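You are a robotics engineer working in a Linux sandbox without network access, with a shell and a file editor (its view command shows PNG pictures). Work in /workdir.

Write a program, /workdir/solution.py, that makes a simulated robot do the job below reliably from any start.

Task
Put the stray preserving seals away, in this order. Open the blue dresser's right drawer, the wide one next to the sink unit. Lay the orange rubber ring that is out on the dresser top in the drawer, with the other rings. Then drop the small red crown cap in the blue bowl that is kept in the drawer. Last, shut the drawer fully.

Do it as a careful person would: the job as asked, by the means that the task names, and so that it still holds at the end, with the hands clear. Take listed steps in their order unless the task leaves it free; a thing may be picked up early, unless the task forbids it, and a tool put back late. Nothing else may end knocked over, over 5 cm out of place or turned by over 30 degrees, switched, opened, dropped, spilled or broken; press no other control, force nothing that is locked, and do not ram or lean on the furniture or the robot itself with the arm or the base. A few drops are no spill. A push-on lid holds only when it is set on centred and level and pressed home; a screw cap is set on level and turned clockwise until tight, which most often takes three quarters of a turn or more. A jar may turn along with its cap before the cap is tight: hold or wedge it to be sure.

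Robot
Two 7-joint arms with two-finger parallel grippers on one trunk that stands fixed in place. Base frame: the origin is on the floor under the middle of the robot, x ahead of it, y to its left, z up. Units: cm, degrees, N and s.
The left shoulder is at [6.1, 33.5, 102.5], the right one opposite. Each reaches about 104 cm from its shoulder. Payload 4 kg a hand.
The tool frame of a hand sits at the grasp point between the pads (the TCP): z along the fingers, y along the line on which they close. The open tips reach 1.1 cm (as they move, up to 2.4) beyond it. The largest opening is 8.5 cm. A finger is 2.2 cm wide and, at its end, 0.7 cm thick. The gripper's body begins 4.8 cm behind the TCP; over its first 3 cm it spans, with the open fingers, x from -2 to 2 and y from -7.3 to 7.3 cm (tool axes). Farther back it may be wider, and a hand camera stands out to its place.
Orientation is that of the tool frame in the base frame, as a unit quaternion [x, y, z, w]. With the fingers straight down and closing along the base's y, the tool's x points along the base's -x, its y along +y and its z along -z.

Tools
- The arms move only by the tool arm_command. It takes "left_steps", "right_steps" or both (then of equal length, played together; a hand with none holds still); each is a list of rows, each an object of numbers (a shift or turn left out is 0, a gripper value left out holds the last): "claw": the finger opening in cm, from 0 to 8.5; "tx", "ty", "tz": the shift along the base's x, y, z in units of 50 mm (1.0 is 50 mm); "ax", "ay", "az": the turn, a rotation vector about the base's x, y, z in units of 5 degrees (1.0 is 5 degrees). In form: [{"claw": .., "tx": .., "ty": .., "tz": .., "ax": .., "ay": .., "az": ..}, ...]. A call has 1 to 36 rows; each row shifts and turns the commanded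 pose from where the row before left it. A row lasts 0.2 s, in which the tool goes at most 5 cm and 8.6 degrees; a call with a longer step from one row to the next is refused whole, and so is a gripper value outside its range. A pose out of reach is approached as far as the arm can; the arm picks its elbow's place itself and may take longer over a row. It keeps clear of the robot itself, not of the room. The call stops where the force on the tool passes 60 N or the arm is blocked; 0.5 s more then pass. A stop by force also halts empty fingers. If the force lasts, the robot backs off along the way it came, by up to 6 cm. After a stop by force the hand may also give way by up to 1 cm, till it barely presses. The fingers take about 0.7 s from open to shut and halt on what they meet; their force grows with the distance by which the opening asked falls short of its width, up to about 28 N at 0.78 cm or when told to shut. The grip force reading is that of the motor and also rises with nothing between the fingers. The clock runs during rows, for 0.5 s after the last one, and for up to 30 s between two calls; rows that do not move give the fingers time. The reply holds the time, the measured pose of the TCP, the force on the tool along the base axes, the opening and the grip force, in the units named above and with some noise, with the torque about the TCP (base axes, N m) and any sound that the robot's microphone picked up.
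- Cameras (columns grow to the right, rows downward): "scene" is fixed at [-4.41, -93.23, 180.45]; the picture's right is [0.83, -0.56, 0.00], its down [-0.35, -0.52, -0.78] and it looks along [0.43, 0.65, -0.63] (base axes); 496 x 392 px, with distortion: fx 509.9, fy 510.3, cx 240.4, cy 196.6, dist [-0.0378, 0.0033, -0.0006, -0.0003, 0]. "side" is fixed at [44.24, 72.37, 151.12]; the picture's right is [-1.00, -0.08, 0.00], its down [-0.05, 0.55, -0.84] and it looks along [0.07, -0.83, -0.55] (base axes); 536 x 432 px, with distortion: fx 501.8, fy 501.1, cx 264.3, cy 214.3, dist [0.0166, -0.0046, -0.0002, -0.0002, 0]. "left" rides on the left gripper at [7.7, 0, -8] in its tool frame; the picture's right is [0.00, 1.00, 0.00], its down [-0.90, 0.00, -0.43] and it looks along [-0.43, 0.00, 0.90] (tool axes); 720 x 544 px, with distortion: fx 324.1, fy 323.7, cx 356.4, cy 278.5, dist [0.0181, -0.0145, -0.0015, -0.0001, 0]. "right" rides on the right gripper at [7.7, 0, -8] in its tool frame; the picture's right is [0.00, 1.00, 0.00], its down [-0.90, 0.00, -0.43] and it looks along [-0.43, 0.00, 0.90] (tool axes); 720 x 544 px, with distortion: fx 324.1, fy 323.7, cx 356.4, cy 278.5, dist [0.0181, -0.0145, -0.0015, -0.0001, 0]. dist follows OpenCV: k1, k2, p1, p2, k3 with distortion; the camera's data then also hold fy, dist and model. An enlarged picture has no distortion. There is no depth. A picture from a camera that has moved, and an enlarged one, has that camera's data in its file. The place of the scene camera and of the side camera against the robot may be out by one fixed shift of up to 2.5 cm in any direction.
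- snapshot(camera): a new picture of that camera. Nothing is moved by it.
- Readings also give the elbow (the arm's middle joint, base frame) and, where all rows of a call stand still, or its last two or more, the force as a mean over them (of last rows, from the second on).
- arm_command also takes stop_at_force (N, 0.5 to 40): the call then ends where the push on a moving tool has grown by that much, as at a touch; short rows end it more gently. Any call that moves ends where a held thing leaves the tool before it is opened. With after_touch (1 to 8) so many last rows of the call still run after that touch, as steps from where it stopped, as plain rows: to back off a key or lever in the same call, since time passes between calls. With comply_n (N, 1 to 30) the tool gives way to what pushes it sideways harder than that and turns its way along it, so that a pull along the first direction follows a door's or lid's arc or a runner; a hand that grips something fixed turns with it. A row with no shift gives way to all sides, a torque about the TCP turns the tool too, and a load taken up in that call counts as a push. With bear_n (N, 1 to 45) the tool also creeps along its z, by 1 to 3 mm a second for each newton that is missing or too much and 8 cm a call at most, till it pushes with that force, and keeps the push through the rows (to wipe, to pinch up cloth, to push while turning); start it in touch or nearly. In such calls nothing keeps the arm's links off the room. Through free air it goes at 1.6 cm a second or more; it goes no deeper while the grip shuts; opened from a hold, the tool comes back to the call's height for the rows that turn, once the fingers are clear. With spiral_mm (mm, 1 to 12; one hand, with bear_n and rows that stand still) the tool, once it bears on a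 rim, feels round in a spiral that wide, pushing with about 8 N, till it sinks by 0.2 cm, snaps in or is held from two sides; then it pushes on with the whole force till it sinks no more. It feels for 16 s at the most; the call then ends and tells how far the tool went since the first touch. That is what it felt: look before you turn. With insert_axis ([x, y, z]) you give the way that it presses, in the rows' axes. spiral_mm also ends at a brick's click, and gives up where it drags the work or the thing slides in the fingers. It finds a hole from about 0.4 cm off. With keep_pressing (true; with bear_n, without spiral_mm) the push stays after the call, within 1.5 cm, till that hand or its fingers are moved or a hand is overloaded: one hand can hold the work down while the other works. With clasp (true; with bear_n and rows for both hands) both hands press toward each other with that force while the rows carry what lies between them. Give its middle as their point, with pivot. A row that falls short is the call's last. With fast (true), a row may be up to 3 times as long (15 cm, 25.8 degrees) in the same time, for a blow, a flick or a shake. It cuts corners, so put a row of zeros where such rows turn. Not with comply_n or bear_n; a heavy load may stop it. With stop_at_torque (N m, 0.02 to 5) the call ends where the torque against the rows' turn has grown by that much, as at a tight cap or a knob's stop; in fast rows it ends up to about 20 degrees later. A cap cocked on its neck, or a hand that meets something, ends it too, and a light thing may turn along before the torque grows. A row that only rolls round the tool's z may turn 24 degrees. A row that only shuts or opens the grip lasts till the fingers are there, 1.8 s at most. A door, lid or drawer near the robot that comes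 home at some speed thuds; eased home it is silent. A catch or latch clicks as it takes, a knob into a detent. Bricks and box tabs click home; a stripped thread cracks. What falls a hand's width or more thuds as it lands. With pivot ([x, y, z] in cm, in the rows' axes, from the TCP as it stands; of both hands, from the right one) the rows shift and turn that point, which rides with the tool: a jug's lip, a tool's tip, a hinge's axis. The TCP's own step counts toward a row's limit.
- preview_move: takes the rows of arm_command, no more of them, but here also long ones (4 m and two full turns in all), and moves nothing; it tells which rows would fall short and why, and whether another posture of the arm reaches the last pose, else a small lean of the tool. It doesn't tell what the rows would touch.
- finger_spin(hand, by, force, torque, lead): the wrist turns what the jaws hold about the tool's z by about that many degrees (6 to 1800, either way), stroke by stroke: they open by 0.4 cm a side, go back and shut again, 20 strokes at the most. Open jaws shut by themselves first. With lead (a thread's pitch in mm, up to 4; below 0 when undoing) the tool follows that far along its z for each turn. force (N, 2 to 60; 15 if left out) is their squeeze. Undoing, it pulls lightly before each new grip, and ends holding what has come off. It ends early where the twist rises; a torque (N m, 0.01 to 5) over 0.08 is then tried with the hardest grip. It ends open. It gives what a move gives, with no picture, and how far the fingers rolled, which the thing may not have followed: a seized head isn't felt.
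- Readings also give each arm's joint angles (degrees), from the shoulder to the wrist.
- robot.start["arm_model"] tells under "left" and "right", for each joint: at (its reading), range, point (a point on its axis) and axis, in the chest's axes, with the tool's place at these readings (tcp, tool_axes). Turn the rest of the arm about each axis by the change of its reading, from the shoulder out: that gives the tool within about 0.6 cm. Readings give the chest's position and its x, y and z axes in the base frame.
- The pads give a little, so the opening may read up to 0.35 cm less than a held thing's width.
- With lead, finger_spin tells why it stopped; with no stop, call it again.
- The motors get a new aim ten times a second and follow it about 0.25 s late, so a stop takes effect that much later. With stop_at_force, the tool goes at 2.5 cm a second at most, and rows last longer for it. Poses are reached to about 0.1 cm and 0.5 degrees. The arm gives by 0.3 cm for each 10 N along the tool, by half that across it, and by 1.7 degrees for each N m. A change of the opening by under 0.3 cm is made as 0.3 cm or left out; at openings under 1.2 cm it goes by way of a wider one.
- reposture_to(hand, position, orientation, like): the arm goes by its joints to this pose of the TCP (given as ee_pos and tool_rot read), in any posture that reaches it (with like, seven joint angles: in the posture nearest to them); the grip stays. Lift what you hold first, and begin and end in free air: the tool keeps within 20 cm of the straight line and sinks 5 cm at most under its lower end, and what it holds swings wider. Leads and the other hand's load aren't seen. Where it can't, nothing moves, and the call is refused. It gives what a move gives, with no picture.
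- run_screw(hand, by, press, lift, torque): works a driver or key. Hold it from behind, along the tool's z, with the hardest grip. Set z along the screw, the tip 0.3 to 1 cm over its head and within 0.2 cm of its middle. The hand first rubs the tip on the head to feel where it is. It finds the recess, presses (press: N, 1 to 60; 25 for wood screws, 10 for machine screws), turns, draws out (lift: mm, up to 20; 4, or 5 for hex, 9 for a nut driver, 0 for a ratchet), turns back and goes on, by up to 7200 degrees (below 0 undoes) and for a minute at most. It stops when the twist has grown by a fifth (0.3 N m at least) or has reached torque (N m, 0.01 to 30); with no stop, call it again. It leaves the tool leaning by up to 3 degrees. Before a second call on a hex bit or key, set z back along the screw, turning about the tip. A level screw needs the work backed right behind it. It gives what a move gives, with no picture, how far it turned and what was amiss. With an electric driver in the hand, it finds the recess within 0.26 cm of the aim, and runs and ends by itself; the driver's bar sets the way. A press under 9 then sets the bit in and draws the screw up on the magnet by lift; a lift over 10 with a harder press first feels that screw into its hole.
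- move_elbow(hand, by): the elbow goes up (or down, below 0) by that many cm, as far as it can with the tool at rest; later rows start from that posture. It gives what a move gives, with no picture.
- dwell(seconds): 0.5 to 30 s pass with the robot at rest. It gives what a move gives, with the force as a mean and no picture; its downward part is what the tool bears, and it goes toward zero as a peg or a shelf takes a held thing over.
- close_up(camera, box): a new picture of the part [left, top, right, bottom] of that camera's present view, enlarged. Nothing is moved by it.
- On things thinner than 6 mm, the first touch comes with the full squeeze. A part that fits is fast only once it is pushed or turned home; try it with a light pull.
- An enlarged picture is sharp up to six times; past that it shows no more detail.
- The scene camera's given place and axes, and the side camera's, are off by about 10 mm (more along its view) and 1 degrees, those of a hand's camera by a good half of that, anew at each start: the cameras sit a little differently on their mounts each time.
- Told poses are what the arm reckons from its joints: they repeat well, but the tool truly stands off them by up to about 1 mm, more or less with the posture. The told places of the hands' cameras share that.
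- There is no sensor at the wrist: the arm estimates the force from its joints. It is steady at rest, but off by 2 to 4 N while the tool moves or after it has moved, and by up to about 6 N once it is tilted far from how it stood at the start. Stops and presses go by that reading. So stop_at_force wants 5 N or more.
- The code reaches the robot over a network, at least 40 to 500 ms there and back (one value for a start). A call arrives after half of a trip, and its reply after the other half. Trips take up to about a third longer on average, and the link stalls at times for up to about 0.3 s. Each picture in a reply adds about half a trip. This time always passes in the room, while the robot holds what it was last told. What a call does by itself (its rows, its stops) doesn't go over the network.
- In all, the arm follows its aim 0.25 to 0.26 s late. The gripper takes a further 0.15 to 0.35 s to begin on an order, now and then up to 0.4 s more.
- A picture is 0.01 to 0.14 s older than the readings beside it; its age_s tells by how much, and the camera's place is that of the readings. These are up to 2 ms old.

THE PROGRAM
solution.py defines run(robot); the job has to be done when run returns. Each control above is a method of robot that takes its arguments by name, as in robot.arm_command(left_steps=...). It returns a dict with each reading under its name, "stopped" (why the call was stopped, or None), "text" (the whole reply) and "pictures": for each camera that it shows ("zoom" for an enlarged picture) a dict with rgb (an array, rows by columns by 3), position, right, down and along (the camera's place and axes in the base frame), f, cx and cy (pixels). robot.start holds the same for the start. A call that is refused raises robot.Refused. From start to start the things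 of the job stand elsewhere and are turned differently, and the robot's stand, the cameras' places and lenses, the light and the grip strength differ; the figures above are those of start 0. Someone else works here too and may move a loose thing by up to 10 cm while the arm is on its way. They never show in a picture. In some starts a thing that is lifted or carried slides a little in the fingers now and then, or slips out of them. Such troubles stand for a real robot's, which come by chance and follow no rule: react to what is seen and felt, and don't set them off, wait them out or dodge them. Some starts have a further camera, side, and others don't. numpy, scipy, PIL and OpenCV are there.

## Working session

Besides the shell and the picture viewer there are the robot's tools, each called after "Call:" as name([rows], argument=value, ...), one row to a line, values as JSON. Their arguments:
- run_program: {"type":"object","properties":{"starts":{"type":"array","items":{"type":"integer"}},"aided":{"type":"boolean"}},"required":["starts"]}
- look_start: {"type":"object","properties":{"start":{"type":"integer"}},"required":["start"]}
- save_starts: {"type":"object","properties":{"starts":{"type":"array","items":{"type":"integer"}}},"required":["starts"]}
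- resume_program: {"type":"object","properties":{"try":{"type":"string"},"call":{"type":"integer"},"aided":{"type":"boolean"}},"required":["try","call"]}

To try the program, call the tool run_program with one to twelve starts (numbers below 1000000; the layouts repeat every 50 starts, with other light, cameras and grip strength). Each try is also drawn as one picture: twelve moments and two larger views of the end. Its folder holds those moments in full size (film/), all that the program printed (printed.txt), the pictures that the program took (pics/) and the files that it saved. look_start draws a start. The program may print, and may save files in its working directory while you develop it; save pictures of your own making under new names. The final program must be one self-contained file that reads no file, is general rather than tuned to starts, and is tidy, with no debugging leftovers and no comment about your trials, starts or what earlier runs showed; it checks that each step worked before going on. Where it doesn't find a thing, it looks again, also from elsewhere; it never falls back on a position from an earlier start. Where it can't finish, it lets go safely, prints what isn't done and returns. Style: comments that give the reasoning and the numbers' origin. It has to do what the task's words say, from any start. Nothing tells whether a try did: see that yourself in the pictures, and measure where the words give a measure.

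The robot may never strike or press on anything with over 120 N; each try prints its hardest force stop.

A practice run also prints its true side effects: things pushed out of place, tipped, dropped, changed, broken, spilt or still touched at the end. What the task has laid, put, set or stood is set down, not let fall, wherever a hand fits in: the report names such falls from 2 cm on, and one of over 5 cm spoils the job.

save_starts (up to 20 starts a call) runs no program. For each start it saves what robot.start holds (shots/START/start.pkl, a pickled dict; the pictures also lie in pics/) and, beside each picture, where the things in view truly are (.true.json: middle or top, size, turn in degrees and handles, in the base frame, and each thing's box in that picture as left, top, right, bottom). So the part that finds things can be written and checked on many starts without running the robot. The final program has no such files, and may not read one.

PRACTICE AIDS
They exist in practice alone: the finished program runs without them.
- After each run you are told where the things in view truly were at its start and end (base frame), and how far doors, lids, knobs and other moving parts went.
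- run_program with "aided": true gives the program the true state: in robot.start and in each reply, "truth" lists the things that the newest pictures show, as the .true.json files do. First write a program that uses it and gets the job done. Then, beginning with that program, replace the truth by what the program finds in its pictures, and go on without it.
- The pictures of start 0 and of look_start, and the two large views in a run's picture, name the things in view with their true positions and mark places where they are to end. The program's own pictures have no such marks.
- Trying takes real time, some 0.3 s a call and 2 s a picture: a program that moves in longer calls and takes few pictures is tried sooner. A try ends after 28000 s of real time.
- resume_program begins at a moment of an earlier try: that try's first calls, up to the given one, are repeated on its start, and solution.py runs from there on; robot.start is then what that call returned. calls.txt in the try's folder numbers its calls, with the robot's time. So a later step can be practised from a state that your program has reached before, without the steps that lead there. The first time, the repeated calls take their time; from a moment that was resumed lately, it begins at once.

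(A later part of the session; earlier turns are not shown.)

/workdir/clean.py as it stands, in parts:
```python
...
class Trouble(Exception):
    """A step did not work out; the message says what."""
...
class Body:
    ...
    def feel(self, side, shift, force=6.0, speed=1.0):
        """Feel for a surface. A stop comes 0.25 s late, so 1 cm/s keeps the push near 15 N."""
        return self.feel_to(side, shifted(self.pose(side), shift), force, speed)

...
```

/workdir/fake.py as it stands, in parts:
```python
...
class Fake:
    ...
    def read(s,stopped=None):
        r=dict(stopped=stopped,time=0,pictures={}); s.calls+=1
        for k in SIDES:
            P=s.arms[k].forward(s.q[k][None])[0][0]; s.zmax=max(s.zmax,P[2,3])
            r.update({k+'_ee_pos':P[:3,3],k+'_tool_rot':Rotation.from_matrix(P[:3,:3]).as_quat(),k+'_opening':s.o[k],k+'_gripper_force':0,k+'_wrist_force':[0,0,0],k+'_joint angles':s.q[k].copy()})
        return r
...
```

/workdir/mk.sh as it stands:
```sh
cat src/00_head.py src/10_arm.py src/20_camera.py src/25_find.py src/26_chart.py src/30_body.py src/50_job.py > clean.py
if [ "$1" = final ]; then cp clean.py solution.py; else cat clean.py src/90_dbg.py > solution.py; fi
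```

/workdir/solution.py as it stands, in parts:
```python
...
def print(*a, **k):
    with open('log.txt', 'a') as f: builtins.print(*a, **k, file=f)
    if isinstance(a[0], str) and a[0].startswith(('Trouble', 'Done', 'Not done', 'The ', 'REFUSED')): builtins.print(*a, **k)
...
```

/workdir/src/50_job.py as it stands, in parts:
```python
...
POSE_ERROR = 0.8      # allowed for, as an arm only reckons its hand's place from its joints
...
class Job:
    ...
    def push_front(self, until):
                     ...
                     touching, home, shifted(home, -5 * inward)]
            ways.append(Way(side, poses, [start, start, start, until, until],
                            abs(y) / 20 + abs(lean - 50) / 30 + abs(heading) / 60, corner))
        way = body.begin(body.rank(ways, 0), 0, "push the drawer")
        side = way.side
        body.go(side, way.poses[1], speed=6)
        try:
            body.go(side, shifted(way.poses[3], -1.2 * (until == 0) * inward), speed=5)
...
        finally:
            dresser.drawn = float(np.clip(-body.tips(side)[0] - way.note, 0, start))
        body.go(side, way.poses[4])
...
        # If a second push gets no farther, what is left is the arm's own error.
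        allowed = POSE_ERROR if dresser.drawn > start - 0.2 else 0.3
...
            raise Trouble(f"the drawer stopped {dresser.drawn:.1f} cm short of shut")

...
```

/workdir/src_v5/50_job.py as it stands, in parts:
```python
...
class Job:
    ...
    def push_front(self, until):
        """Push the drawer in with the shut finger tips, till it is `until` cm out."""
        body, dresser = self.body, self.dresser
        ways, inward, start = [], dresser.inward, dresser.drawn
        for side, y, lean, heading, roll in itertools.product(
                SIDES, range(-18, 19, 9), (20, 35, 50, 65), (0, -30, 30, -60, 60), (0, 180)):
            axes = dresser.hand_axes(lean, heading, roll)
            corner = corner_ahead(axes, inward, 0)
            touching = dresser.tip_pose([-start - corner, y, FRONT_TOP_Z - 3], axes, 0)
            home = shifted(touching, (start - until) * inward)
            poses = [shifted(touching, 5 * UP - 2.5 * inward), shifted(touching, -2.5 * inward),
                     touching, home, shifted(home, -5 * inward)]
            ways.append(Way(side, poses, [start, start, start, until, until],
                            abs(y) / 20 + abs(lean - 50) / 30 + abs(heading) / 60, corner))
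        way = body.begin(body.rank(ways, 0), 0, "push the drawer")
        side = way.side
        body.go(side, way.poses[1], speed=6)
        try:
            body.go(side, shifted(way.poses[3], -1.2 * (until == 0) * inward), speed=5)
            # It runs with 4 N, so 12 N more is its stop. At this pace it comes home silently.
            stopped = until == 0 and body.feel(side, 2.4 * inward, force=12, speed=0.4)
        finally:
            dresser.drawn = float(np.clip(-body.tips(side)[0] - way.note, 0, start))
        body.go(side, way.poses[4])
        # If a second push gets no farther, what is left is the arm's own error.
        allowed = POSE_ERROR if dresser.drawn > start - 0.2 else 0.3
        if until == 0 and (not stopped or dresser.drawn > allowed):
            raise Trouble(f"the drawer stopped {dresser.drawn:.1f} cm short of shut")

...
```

Call:
resume_program(try="runs/034_start4043", call=121)

```text
start 4043: the program ran to its end; ended at 292 s after 2 calls; force stops 0; side effects: dresser drawer2 is still touched; picture: runs/036_start4043/film.png
truly, at the start (base frame, cm): dresser right drawer middle [76.8, 21.5, 75.0], slid to 0.0 (shut 0.0, open 32.2); rubber jar ring middle [70.4, 46.1, 89.3], turned 116.0 degrees; red crown cap middle [65.2, 18.8, 89.3], turned -22.0 degrees; descaler spray trigger middle [50.4, 55.7, 106.2], turned to -0.0 degrees (shut 0.0, open 22.0); descaler spray middle [52.6, 53.5, 100.0], turned -135.0 degrees; sponge middle [36.5, 53.5, 90.6]
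truly, at the end (base frame, cm): dresser right drawer middle [76.8, 21.5, 75.0], slid to -0.0 (shut 0.0, open 32.2); rubber jar ring middle [88.0, 22.4, 73.9], turned 118.0 degrees; red crown cap middle [100.6, 20.5, 74.3], turned -17.0 degrees; dresser right door middle [66.7, 11.5, 40.2], turned to -0.0 degrees (shut 0.0, open 95.0); steel pot lid middle [100.8, 26.5, 91.1], turned -135.0 degrees
truly, parts that move: dresser right drawer slides from 0 (shut) to 322 (open) mm: 0 at the start, 0 to 310.3 on the way, -0 at the end; descaler spray trigger turns from 0 (shut) to 22 (open) degrees: -0 at the start, -0 to -0 on the way, -0 at the end; dresser right door turns from 0 (shut) to 95 (open) degrees: 0 at the start, 0 to 0 on the way, -0 at the end; pegs drawer slides from 0 (shut) to 130 (open) mm: 0 at the start, 0 to 0 on the way, 0 at the end; dresser left drawer slides from 0 (shut) to 322 (open) mm: 0 at the start, 0 to 0 on the way, 0 at the end; dresser upper left door turns from 0 (shut) to 95 (open) degrees: 0 at the start, 0 to 0 on the way, 0 at the end; glass cleaner trigger turns from 0 (shut) to 22 (open) degrees: -0 at the start, -0 to -0 on the way, -0 at the end; sink drawer slides from 0 (shut) to 334 (open) mm: 0 at the start, 0 to 0 on the way, 0 at the end
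left corner x -1.39 z 79.55 F -4.7 
left corner x -0.02 z 79.55 F -4.0 stopped in row 28 (left hand): the force
left corner x -0.02 z 79.54 F -3.2 stopped in row 12 (left hand): the force
```

```bash
cd /workdir && python - <<'E'
def sub(path, old, new):
    s=open(path).read(); assert s.count(old)==1,(path,old,s.count(old)); open(path,'w').write(s.replace(old,new))
J='src/50_job.py'
sub(J,'''            # It runs with 4 N, so 12 N more is its stop. At this pace it comes home silently.
            stopped = until == 0 and body.feel(side, 2.4 * inward, force=12, speed=0.4)
''','''            # It runs with 4 N, so 12 N more is its stop. It is eased home; as the arm gives
            # and lags, that force shows only once the aim is 1 cm past the stop.
            stopped = until == 0 and body.feel(side, 2.8 * inward, force=12, speed=0.4)
''')
sub(J,'''        # If a second push gets no farther, what is left is the arm's own error.
        allowed = POSE_ERROR if dresser.drawn > start - 0.2 else 0.3
        if until == 0 and (not stopped or dresser.drawn > allowed):
''','''        if until == 0 and not stopped:
            raise Trouble("the drawer's stop was not felt")
        # If a second push gets no farther, what is left is the arm's own error.
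        allowed = POSE_ERROR if dresser.drawn > start - 0.2 else 0.3
        if until == 0 and dresser.drawn > allowed:
''')
E
sh mk.sh && timeout 400 python fake.py q 43 5 2>&1 | tail -3
sh mk.sh final && cmp clean.py solution.py && cp solution.py final_v6.py && rm -rf src_v6 && cp -r src src_v6
grep -nE "pickle|open\(|truth|builtins|import os|\.pkl|log\.txt|_rank" solution.py; awk 'length>100' solution.py | wc -l; wc -l solution.py; grep -n "def push_front" -A34 solution.py | tail -20; python -c "print(int(2.8/(0.2*0.4))+1)"
```

```text
43 52s z118 l2.0*35 l4.0*45 r1.4 r1.4 l6.9*37 l2.8 l1.1 l3.8 l0.4*62 l0.0 l0.7 []
5 17s z123 r3.6 l4.4 l1.7 l0.3 l2.6 l0.4 l3.6 l1.2 l0.1 l0.4 []
0
1685 solution.py
1340-        side = way.side
1341-        body.go(side, way.poses[1], speed=6)
1342-        try:
1343-            body.go(side, shifted(way.poses[3], -1.2 * (until == 0) * inward), speed=5)
1344-            # It runs with 4 N, so 12 N more is its stop. It is eased home; as the arm gives
1345-            # and lags, that force shows only once the aim is 1 cm past the stop.
1346-            stopped = until == 0 and body.feel(side, 2.8 * inward, force=12, speed=0.4)
1347-        finally:
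1348-            dresser.drawn = float(np.clip(-body.tips(side)[0] - way.note, 0, start))
1349-        body.go(side, way.poses[4])
1350-        if until == 0 and not stopped:
1351-            raise Trouble("the drawer's stop was not felt")
1352-        # If a second push gets no farther, what is left is the arm's own error.
1353-        allowed = POSE_ERROR if dresser.drawn > start - 0.2 else 0.3
1354-        if until == 0 and dresser.drawn > allowed:
1355-            raise Trouble(f"the drawer stopped {dresser.drawn:.1f} cm short of shut")
1356-
1357-    # -- picking up and carrying ---------------------------------------------
1358-
1359-    def pinch_pose(self, thing, centre, wall, lean, heading):
35
```

Call:
run_program(starts=[5043,5048,5001,5041,5037,5042,5003,5015,5027,5032,5036,5047], aided=false)

```text
start 5043: the program ran to its end; ended at 300 s after 128 calls; force stops 0; side effects: none; picture: runs/037_start5043/film.png
truly, at the start (base frame, cm): dresser right drawer middle [76.8, 21.5, 75.0], slid to 0.0 (shut 0.0, open 32.2); rubber jar ring middle [70.4, 46.1, 89.3], turned 116.0 degrees; red crown cap middle [65.2, 18.8, 89.3], turned -22.0 degrees; descaler spray trigger middle [50.4, 55.7, 106.2], turned to -0.0 degrees (shut 0.0, open 22.0); descaler spray middle [52.6, 53.5, 100.0], turned -135.0 degrees; sponge middle [36.5, 53.5, 90.6]
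truly, at the end (base frame, cm): dresser right drawer middle [76.8, 21.5, 75.0], slid to -0.0 (shut 0.0, open 32.2); rubber jar ring middle [88.1, 22.1, 73.9], turned 117.0 degrees; red crown cap middle [100.4, 20.7, 74.3], turned -14.0 degrees
truly, parts that move: dresser right drawer slides from 0 (shut) to 322 (open) mm: 0 at the start, 0 to 309.7 on the way, -0 at the end; descaler spray trigger turns from 0 (shut) to 22 (open) degrees: -0 at the start, -0 to -0 on the way, -0 at the end; dresser right door turns from 0 (shut) to 95 (open) degrees: 0 at the start, 0 to 0 on the way, -0 at the end; pegs drawer slides from 0 (shut) to 130 (open) mm: 0 at the start, 0 to 0 on the way, 0 at the end; labels drawer slides from 0 (shut) to 130 (open) mm: 0 at the start, 0 to 0 on the way, 0 at the end; clips drawer slides from 0 (shut) to 130 (open) mm: 0 at the start, 0 to 0 on the way, 0 at the end; dresser left drawer slides from 0 (shut) to 322 (open) mm: 0 at the start, 0 to 0 on the way, 0 at the end; dresser upper left door turns from 0 (shut) to 95 (open) degrees: 0 at the start, 0 to 0 on the way, 0 at the end
Done: the ring and the cap are put away and the drawer is shut.

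start 5048: the program ran to its end; ended at 499 s after 217 calls; force stops 0; side effects: none; picture: runs/037_start5048/film.png
truly, at the start (base frame, cm): dresser right drawer middle [62.7, 56.9, 75.0], slid to 0.0 (shut 0.0, open 32.2); rubber jar ring middle [45.3, 67.0, 89.3], turned -136.0 degrees; red crown cap middle [61.7, 63.1, 89.3], turned 170.0 degrees; descaler spray middle [38.4, 88.8, 100.0], turned -135.0 degrees; descaler spray trigger middle [36.3, 91.0, 106.2], turned to -0.0 degrees (shut 0.0, open 22.0)
truly, at the end (base frame, cm): dresser right drawer middle [62.7, 56.9, 75.0], slid to -0.0 (shut 0.0, open 32.2); rubber jar ring middle [49.6, 64.1, 73.9], turned -105.0 degrees; red crown cap middle [88.2, 58.9, 74.3], turned 166.0 degrees; descaler spray trigger middle [36.3, 91.0, 106.2], turned to -0.0 degrees (shut 0.0, open 22.0); sponge middle [22.3, 88.8, 90.6]; descaler spray middle [38.4, 88.8, 100.0], turned -135.0 degrees
truly, parts that move: dresser right drawer slides from 0 (shut) to 322 (open) mm: 0 at the start, 0 to 232.6 on the way, -0 at the end; descaler spray trigger turns from 0 (shut) to 22 (open) degrees: -0 at the start, -0 to -0 on the way, -0 at the end; dresser right door turns from 0 (shut) to 95 (open) degrees: 0 at the start, 0 to 0 on the way, -0 at the end; glass cleaner trigger turns from 0 (shut) to 22 (open) degrees: -0 at the start, -0 to -0 on the way, -0 at the end; dresser left drawer slides from 0 (shut) to 322 (open) mm: 0 at the start, 0 to 0 on the way, 0 at the end; sink drawer slides from 0 (shut) to 334 (open) mm: 0 at the start, 0 to 0 on the way, 0 at the end; bike cleaner trigger turns from 0 (shut) to 22 (open) degrees: -0 at the start, -0 to -0 on the way, -0 at the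 end; dresser upper right door turns from 0 (shut) to 95 (open) degrees: 0 at the start, 0 to 0 on the way, 0 at the end
Trouble: the cap slipped out of the fingers.
Trouble: the cap no longer lies where it was seen.
Trouble: the cap was not seen in the bowl.
The cap was let go inside the bowl's rim, and is out of sight since.
Done: the ring and the cap are put away and the drawer is shut.

start 5001: the program ran to its end; ended at 235 s after 102 calls; force stops 0; side effects: none; picture: runs/037_start5001/film.png
truly, at the start (base frame, cm): dresser right drawer middle [62.7, 56.9, 75.0], slid to 0.0 (shut 0.0, open 32.2); rubber jar ring middle [44.1, 59.7, 89.3], turned 160.0 degrees; red crown cap middle [57.3, 72.6, 89.3], turned -7.0 degrees; descaler spray trigger middle [36.3, 91.0, 106.2], turned to -0.0 degrees (shut 0.0, open 22.0); descaler spray middle [38.4, 88.9, 100.0], turned -135.0 degrees
truly, at the end (base frame, cm): dresser right drawer middle [62.7, 56.9, 75.0], slid to -0.0 (shut 0.0, open 32.2); rubber jar ring middle [48.8, 63.2, 73.9], turned -166.0 degrees; red crown cap middle [82.3, 58.6, 74.3], turned -177.0 degrees
truly, parts that move: dresser right drawer slides from 0 (shut) to 322 (open) mm: 0 at the start, 0 to 229.5 on the way, -0 at the end; descaler spray trigger turns from 0 (shut) to 22 (open) degrees: -0 at the start, -0 to -0 on the way, -0 at the end; dresser right door turns from 0 (shut) to 95 (open) degrees: 0 at the start, 0 to 0 on the way, -0 at the end; dresser left drawer slides from 0 (shut) to 322 (open) mm: 0 at the start, 0 to 0 on the way, 0 at the end; sink drawer slides from 0 (shut) to 334 (open) mm: 0 at the start, 0 to 0 on the way, 0 at the end
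Done: the ring and the cap are put away and the drawer is shut.

start 5041: the program ran to its end; ended at 293 s after 131 calls; force stops 0; side effects: none; picture: runs/037_start5041/film.png
truly, at the start (base frame, cm): dresser right drawer middle [66.2, 53.3, 75.0], slid to 0.0 (shut 0.0, open 32.2); rubber jar ring middle [50.8, 72.2, 89.3], turned -172.0 degrees; red crown cap middle [68.0, 63.5, 89.3], turned 150.0 degrees; descaler spray middle [42.0, 85.3, 100.0], turned -135.0 degrees; descaler spray trigger middle [39.8, 87.5, 106.2], turned to -0.0 degrees (shut 0.0, open 22.0); sponge middle [25.9, 85.3, 90.6]
truly, at the end (base frame, cm): dresser right drawer middle [66.2, 53.3, 75.0], slid to -0.0 (shut 0.0, open 32.2); rubber jar ring middle [52.8, 61.7, 73.9], turned -136.0 degrees; red crown cap middle [82.7, 50.4, 74.3], turned 146.0 degrees
truly, parts that move: dresser right drawer slides from 0 (shut) to 322 (open) mm: 0 at the start, 0 to 266.4 on the way, -0 at the end; descaler spray trigger turns from 0 (shut) to 22 (open) degrees: -0 at the start, -0 to -0 on the way, -0 at the end; dresser right door turns from 0 (shut) to 95 (open) degrees: 0 at the start, 0 to 0 on the way, -0 at the end; sink left door turns from 0 (shut) to 95 (open) degrees: 0 at the start, 0 to 0 on the way, 0 at the end; dresser upper right door turns from 0 (shut) to 95 (open) degrees: 0 at the start, 0 to 0 on the way, 0 at the end; glass cleaner trigger turns from 0 (shut) to 22 (open) degrees: -0 at the start, -0 to -0 on the way, -0 at the end; dresser left drawer slides from 0 (shut) to 322 (open) mm: 0 at the start, 0 to 0 on the way, 0 at the end; sink drawer slides from 0 (shut) to 334 (open) mm: 0 at the start, 0 to 0 on the way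, 0 at the end
Done: the ring and the cap are put away and the drawer is shut.

start 5037: the program ran to its end; ended at 320 s after 144 calls; force stops 0; side effects: none; picture: runs/037_start5037/film.png
truly, at the start (base frame, cm): dresser right drawer middle [74.5, 15.8, 75.0], slid to 0.0 (shut 0.0, open 32.2); rubber jar ring middle [84.5, 36.5, 89.3], turned 165.0 degrees; red crown cap middle [87.5, 19.9, 89.3], turned -63.0 degrees
truly, at the end (base frame, cm): dresser right drawer middle [74.5, 15.8, 75.0], slid to -0.0 (shut 0.0, open 32.2); rubber jar ring middle [82.6, 8.3, 73.9], turned 179.0 degrees; red crown cap middle [92.5, 2.4, 74.3], turned -63.0 degrees; kernel bowl middle [93.6, 2.7, 75.7], turned 15.0 degrees
truly, parts that move: dresser right drawer slides from 0 (shut) to 322 (open) mm: 0 at the start, 0 to 309.5 on the way, -0 at the end; descaler spray trigger turns from 0 (shut) to 22 (open) degrees: -0 at the start, -0 to -0 on the way, -0 at the end; dresser left door turns from 0 (shut) to 95 (open) degrees: 0 at the start, 0 to 0 on the way, 0 at the end; dresser left drawer slides from 0 (shut) to 322 (open) mm: 0 at the start, 0 to 0 on the way, 0 at the end; dresser right door turns from 0 (shut) to 95 (open) degrees: 0 at the start, 0 to 0 on the way, 0 at the end; glass cleaner trigger turns from 0 (shut) to 22 (open) degrees: -0 at the start, -0 to -0 on the way, -0 at the end; bike cleaner trigger turns from 0 (shut) to 22 (open) degrees: -0 at the start, -0 to -0 on the way, -0 at the end; dresser upper right door turns from 0 (shut) to 95 (open) degrees: 0 at the start, 0 to 0 on the way, 0 at the end
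Done: the ring and the cap are put away and the drawer is shut.

start 5042: the program ran to its end; ended at 220 s after 107 calls; force stops 0; side effects: none; picture: runs/037_start5042/film.png
truly, at the start (base frame, cm): dresser right drawer middle [71.0, -27.3, 75.0], slid to 0.0 (shut 0.0, open 32.2); rubber jar ring middle [65.2, -19.5, 89.3], turned 44.0 degrees; red crown cap middle [82.1, -1.1, 89.3], turned 55.0 degrees; glass cleaner trigger middle [53.4, -59.6, 101.6], turned to -0.0 degrees (shut 0.0, open 22.0); glass cleaner middle [55.1, -62.0, 96.1], turned -145.0 degrees; bike cleaner trigger middle [46.0, -69.8, 109.6], turned to -0.0 degrees (shut 0.0, open 22.0); bike cleaner middle [47.7, -72.3, 100.1], turned -145.0 degrees; steel pot lid middle [76.0, -51.3, 91.1], turned 135.0 degrees; tub of hand paste middle [35.4, -73.5, 90.7], turned -165.0 degrees; sink drawer middle [35.5, -62.0, 73.4], slid to 0.0 (shut 0.0, open 33.4)
truly, at the end (base frame, cm): dresser right drawer middle [71.0, -27.3, 75.0], slid to -0.0 (shut 0.0, open 32.2); rubber jar ring middle [75.8, -13.5, 73.9], turned 56.0 degrees; red crown cap middle [70.5, -51.6, 74.3], turned 40.0 degrees; kernel bowl middle [71.2, -52.6, 75.7], turned -37.0 degrees
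truly, parts that move: dresser right drawer slides from 0 (shut) to 322 (open) mm: 0 at the start, 0 to 310.6 on the way, -0 at the end; glass cleaner trigger turns from 0 (shut) to 22 (open) degrees: -0 at the start, -0 to -0 on the way, -0 at the end; bike cleaner trigger turns from 0 (shut) to 22 (open) degrees: -0 at the start, -0 to -0 on the way, -0 at the end; sink drawer slides from 0 (shut) to 334 (open) mm: 0 at the start, 0 to 0 on the way, 0 at the end; dresser upper right door turns from 0 (shut) to 95 (open) degrees: 0 at the start, 0 to 0 on the way, 0 at the end; dresser right door turns from 0 (shut) to 95 (open) degrees: 0 at the start, 0 to 0 on the way, -0 at the end; descaler spray trigger turns from 0 (shut) to 22 (open) degrees: -0 at the start, -0 to -0 on the way, -0 at the end; chain oil button slides from 0 (shut) to 4 (open) mm: -0 at the start, -0 to -0 on the way, -0 at the end
Done: the ring and the cap are put away and the drawer is shut.

start 5003: the program ran to its end; ended at 292 s after 114 calls; force stops 0; side effects: none; picture: runs/037_start5003/film.png
truly, at the start (base frame, cm): dresser right drawer middle [78.1, -20.3, 75.0], slid to 0.0 (shut 0.0, open 32.2); rubber jar ring middle [83.1, -9.3, 89.3], turned 11.0 degrees; red crown cap middle [69.6, -13.7, 89.3], turned 25.0 degrees; glass cleaner trigger middle [60.5, -52.5, 101.6], turned to -0.0 degrees (shut 0.0, open 22.0); bike cleaner trigger middle [53.0, -62.7, 109.6], turned to -0.0 degrees (shut 0.0, open 22.0); glass cleaner middle [62.2, -55.0, 96.1], turned -145.0 degrees
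truly, at the end (base frame, cm): dresser right drawer middle [78.1, -20.3, 75.0], slid to -0.0 (shut 0.0, open 32.2); rubber jar ring middle [77.8, -30.9, 73.9], turned 7.0 degrees; red crown cap middle [80.4, -43.7, 74.3], turned 8.0 degrees; kernel bowl middle [79.5, -43.2, 75.7], turned -128.0 degrees; jar spring clip middle [64.7, -21.9, 74.0], turned -21.0 degrees; jar spring clip middle [61.6, -25.0, 74.0], turned 66.0 degrees
truly, parts that move: dresser right drawer slides from 0 (shut) to 322 (open) mm: 0 at the start, 0 to 307.1 on the way, -0 at the end; glass cleaner trigger turns from 0 (shut) to 22 (open) degrees: -0 at the start, -0 to -0 on the way, -0 at the end; bike cleaner trigger turns from 0 (shut) to 22 (open) degrees: -0 at the start, -0 to -0 on the way, -0 at the end; sink drawer slides from 0 (shut) to 334 (open) mm: 0 at the start, 0 to 0 on the way, 0 at the end; chain oil button slides from 0 (shut) to 4 (open) mm: -0 at the start, -0 to -0 on the way, -0 at the end; dresser right door turns from 0 (shut) to 95 (open) degrees: 0 at the start, 0 to 0 on the way, -0 at the end; descaler spray trigger turns from 0 (shut) to 22 (open) degrees: -0 at the start, -0 to -0 on the way, -0 at the end
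Done: the ring and the cap are put away and the drawer is shut.

start 5015: the program ran to its end; ended at 230 s after 97 calls; force stops 0; side effects: none; picture: runs/037_start5015/film.png
truly, at the start (base frame, cm): dresser right drawer middle [84.5, -9.2, 75.0], slid to 0.0 (shut 0.0, open 32.2); rubber jar ring middle [79.2, -10.5, 89.3], turned 23.0 degrees; red crown cap middle [90.9, 7.3, 89.3], turned -136.0 degrees
truly, at the end (base frame, cm): dresser right drawer middle [84.5, -9.2, 75.0], slid to -0.0 (shut 0.0, open 32.2); rubber jar ring middle [92.3, -16.4, 73.9], turned 28.0 degrees; red crown cap middle [101.6, -23.1, 74.3], turned -145.0 degrees
truly, parts that move: dresser right drawer slides from 0 (shut) to 322 (open) mm: 0 at the start, 0 to 309.4 on the way, -0 at the end; dresser right door turns from 0 (shut) to 95 (open) degrees: 0 at the start, 0 to 0 on the way, -0 at the end; descaler spray trigger turns from 0 (shut) to 22 (open) degrees: -0 at the start, -0 to -0 on the way, -0 at the end; glass cleaner trigger turns from 0 (shut) to 22 (open) degrees: -0 at the start, -0 to -0 on the way, -0 at the end; sink drawer slides from 0 (shut) to 334 (open) mm: 0 at the start, 0 to 0 on the way, 0 at the end; pegs drawer slides from 0 (shut) to 130 (open) mm: 0 at the start, 0 to 0 on the way, 0 at the end; dresser left drawer slides from 0 (shut) to 322 (open) mm: 0 at the start, 0 to 0 on the way, 0 at the end
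Done: the ring and the cap are put away and the drawer is shut.

start 5027: the program ran to its end; ended at 311 s after 139 calls; force stops 0; side effects: none; picture: runs/037_start5027/film.png
truly, at the start (base frame, cm): dresser right drawer middle [84.5, -14.2, 75.0], slid to 0.0 (shut 0.0, open 32.2); rubber jar ring middle [89.6, 9.7, 89.3], turned -50.0 degrees; red crown cap middle [82.6, -0.4, 89.3], turned 92.0 degrees
truly, at the end (base frame, cm): dresser right drawer middle [84.5, -14.2, 75.0], slid to -0.0 (shut 0.0, open 32.2); rubber jar ring middle [81.3, 2.3, 73.9], turned -16.0 degrees; red crown cap middle [101.7, -29.5, 74.3], turned 97.0 degrees
truly, parts that move: dresser right drawer slides from 0 (shut) to 322 (open) mm: 0 at the start, 0 to 307.8 on the way, -0 at the end; descaler spray trigger turns from 0 (shut) to 22 (open) degrees: -0 at the start, -0 to -0 on the way, -0 at the end; dresser left drawer slides from 0 (shut) to 322 (open) mm: 0 at the start, 0 to 0 on the way, 0 at the end; dresser right door turns from 0 (shut) to 95 (open) degrees: 0 at the start, 0 to 0 on the way, -0 at the end; dresser upper right door turns from 0 (shut) to 95 (open) degrees: 0 at the start, 0 to 0 on the way, 0 at the end; dresser upper left door turns from 0 (shut) to 95 (open) degrees: 0 at the start, 0 to 0 on the way, 0 at the end; glass cleaner trigger turns from 0 (shut) to 22 (open) degrees: -0 at the start, -0 to -0 on the way, -0 at the end; sink drawer slides from 0 (shut) to 334 (open) mm: 0 at the start, 0 to 0 on the way, 0 at the end
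Done: the ring and the cap are put away and the drawer is shut.

start 5032: the program ran to its end; ended at 215 s after 109 calls; force stops 0; side effects: none; picture: runs/037_start5032/film.png
truly, at the start (base frame, cm): dresser right drawer middle [79.5, 0.8, 75.0], slid to 0.0 (shut 0.0, open 32.2); rubber jar ring middle [74.7, 31.0, 89.3], turned -123.0 degrees; red crown cap middle [78.6, 13.7, 89.3], turned -152.0 degrees
truly, at the end (base frame, cm): dresser right drawer middle [79.5, 0.8, 75.0], slid to -0.0 (shut 0.0, open 32.2); rubber jar ring middle [76.4, 17.7, 73.9], turned -90.0 degrees; red crown cap middle [91.3, -13.8, 74.3], turned -153.0 degrees
truly, parts that move: dresser right drawer slides from 0 (shut) to 322 (open) mm: 0 at the start, 0 to 308.6 on the way, -0 at the end; dresser right door turns from 0 (shut) to 95 (open) degrees: 0 at the start, 0 to 0 on the way, -0 at the end; descaler spray trigger turns from 0 (shut) to 22 (open) degrees: -0 at the start, -0 to -0 on the way, -0 at the end; dresser left drawer slides from 0 (shut) to 322 (open) mm: 0 at the start, 0 to 0 on the way, 0 at the end; labels drawer slides from 0 (shut) to 130 (open) mm: 0 at the start, 0 to 0 on the way, 0 at the end; pegs drawer slides from 0 (shut) to 130 (open) mm: 0 at the start, 0 to 0 on the way, 0 at the end; glass cleaner trigger turns from 0 (shut) to 22 (open) degrees: -0 at the start, -0 to -0 on the way, -0 at the end
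Done: the ring and the cap are put away and the drawer is shut.

start 5036: the program ran to its end; ended at 273 s after 126 calls; force stops 0; side effects: none; picture: runs/037_start5036/film.png
truly, at the start (base frame, cm): dresser right drawer middle [89.5, 0.8, 75.0], slid to 0.0 (shut 0.0, open 32.2); rubber jar ring middle [96.8, 10.5, 89.3], turned 47.0 degrees; red crown cap middle [79.4, 0.9, 89.3], turned 167.0 degrees
truly, at the end (base frame, cm): dresser right drawer middle [89.5, 0.8, 75.0], slid to -0.0 (shut 0.0, open 32.2); rubber jar ring middle [87.0, 18.5, 73.9], turned 46.0 degrees; red crown cap middle [104.0, -16.1, 74.3], turned 173.0 degrees
truly, parts that move: dresser right drawer slides from 0 (shut) to 322 (open) mm: 0 at the start, 0 to 307.8 on the way, -0 at the end; sink drawer slides from 0 (shut) to 334 (open) mm: 0 at the start, 0 to 0 on the way, 0 at the end; dresser right door turns from 0 (shut) to 95 (open) degrees: 0 at the start, 0 to 0 on the way, -0 at the end; glass cleaner trigger turns from 0 (shut) to 22 (open) degrees: -0 at the start, -0 to -0 on the way, -0 at the end; descaler spray trigger turns from 0 (shut) to 22 (open) degrees: -0 at the start, -0 to -0 on the way, -0 at the end; dresser upper right door turns from 0 (shut) to 95 (open) degrees: 0 at the start, 0 to 0 on the way, 0 at the end; pegs drawer slides from 0 (shut) to 130 (open) mm: 0 at the start, 0 to 0 on the way, 0 at the end; labels drawer slides from 0 (shut) to 130 (open) mm: 0 at the start, 0 to 0 on the way, 0 at the end
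Done: the ring and the cap are put away and the drawer is shut.

start 5047: the program ran to its end; ended at 297 s after 131 calls; force stops 0; side effects: none; picture: runs/037_start5047/film.png
truly, at the start (base frame, cm): dresser right drawer middle [79.5, -9.1, 75.0], slid to 0.0 (shut 0.0, open 32.2); rubber jar ring middle [87.1, 18.2, 89.3], turned 5.0 degrees; red crown cap middle [82.8, -3.2, 89.3], turned -88.0 degrees
truly, at the end (base frame, cm): dresser right drawer middle [79.5, -9.1, 75.0], slid to -0.0 (shut 0.0, open 32.2); rubber jar ring middle [76.3, 7.9, 73.9], turned 13.0 degrees; red crown cap middle [97.7, -24.6, 74.3], turned -91.0 degrees
truly, parts that move: dresser right drawer slides from 0 (shut) to 322 (open) mm: 0 at the start, 0 to 308.2 on the way, -0 at the end; dresser right door turns from 0 (shut) to 95 (open) degrees: 0 at the start, 0 to 0 on the way, -0 at the end; descaler spray trigger turns from 0 (shut) to 22 (open) degrees: -0 at the start, -0 to -0 on the way, -0 at the end; dresser left drawer slides from 0 (shut) to 322 (open) mm: 0 at the start, 0 to 0 on the way, 0 at the end; glass cleaner trigger turns from 0 (shut) to 22 (open) degrees: -0 at the start, -0 to -0 on the way, -0 at the end; sink drawer slides from 0 (shut) to 334 (open) mm: 0 at the start, 0 to 0 on the way, 0 at the end; bike cleaner trigger turns from 0 (shut) to 22 (open) degrees: -0 at the start, -0 to -0 on the way, -0 at the end
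Done: the ring and the cap are put away and the drawer is shut.
```

```bash
cd /workdir && cmp solution.py final_v6.py && cmp solution.py runs/037_start5048/solution.py && echo "solution.py is the file that ran"; grep -nE "pickle|open\(|truth|builtins|import os|\.pkl|log\.txt" solution.py; grep -h "^SHADED\|^BOWL \[" runs/02[345]_start*48/log.txt runs/02[345]_start*98/log.txt | head -8
python - <<'E'
import numpy as np
inward=np.array([1,1])/2**.5; left=np.array([-1,1])/2**.5
front=np.array([62.7,56.9])-15*inward
d=np.array([88.2,58.9])-front
print('cap of 5048 in dresser coordinates with the drawer 23.2 cm out:', round(d@inward-23.2,1), round(d@left,1))
E
```

```text
solution.py is the file that ran
SHADED [11.2, -15.9, 74.3] view 10
SHADED [11.1, -15.8, 74.3] view 10
SHADED [11.1, -15.9, 74.3] view 10
SHADED [11.2, -15.8, 74.3] view 10
SHADED [11.2, -16.0, 74.3] view 10
SHADED [11.4, -16.0, 74.3] view 10
SHADED [11.1, -15.6, 74.3] view 14
cap of 5048 in dresser coordinates with the drawer 23.2 cm out: 11.2 -16.6
```

View /workdir/runs/037_start5048/film.png

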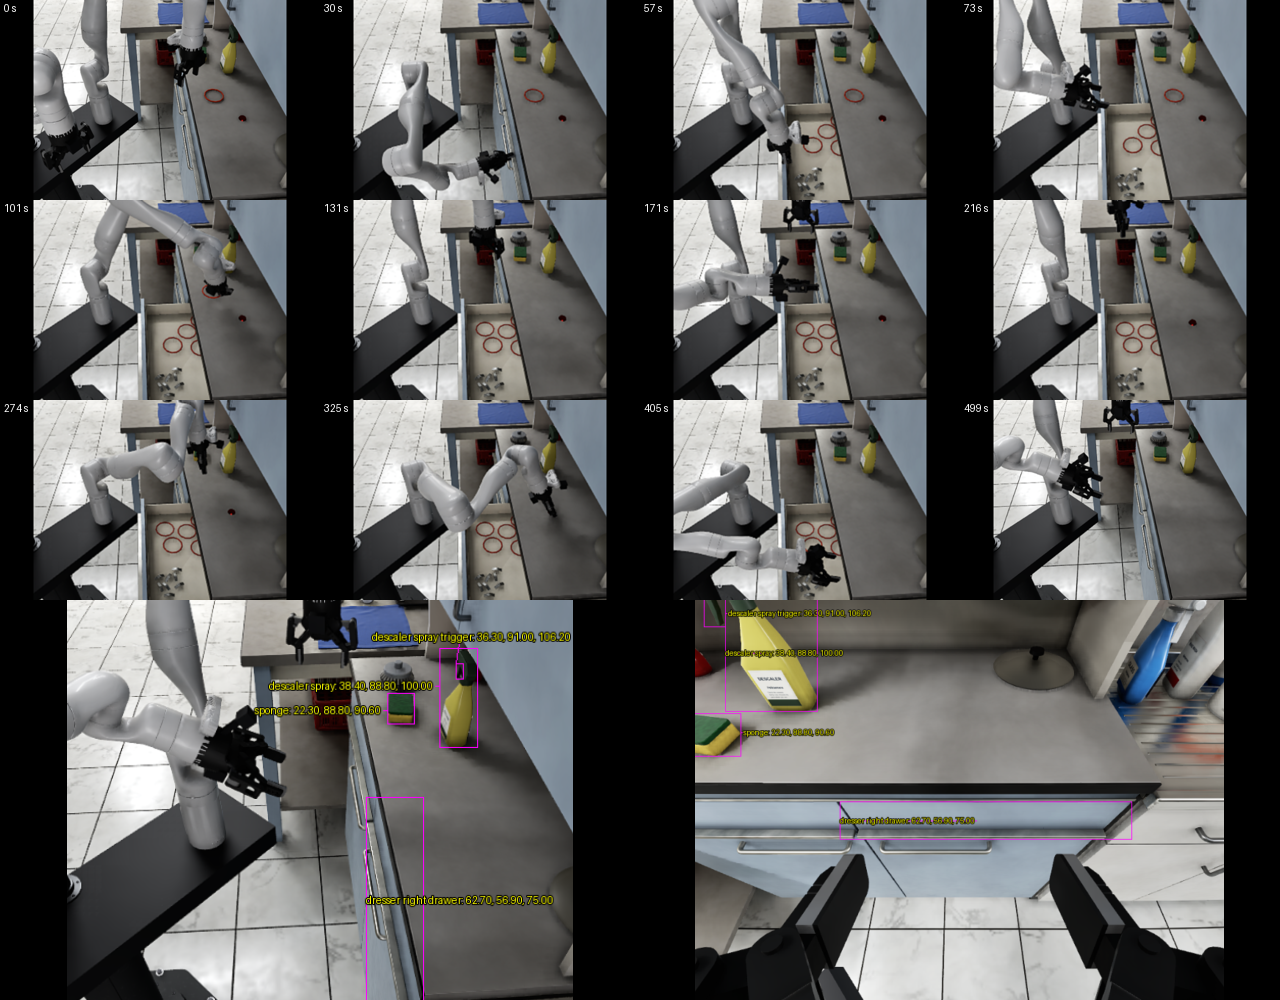

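```bash
cd /workdir && cmp solution.py final_v6.py && echo same && python3 -m py_compile solution.py && echo compiles && grep -nE "open\(|pickle|np\.load|imread|truth|imwrite|\.save\(" solution.py; ls runs | tail -14; echo; cat runs/037_start5048/printed.txt
```

```text
same
compiles
035_start4043
036_start4043
037_start5001
037_start5003
037_start5015
037_start5027
037_start5032
037_start5036
037_start5037
037_start5041
037_start5042
037_start5043
037_start5047
037_start5048

Trouble: the cap slipped out of the fingers.
Trouble: the cap no longer lies where it was seen.
Trouble: the cap was not seen in the bowl.
The cap was let go inside the bowl's rim, and is out of sight since.
Done: the ring and the cap are put away and the drawer is shut.
```

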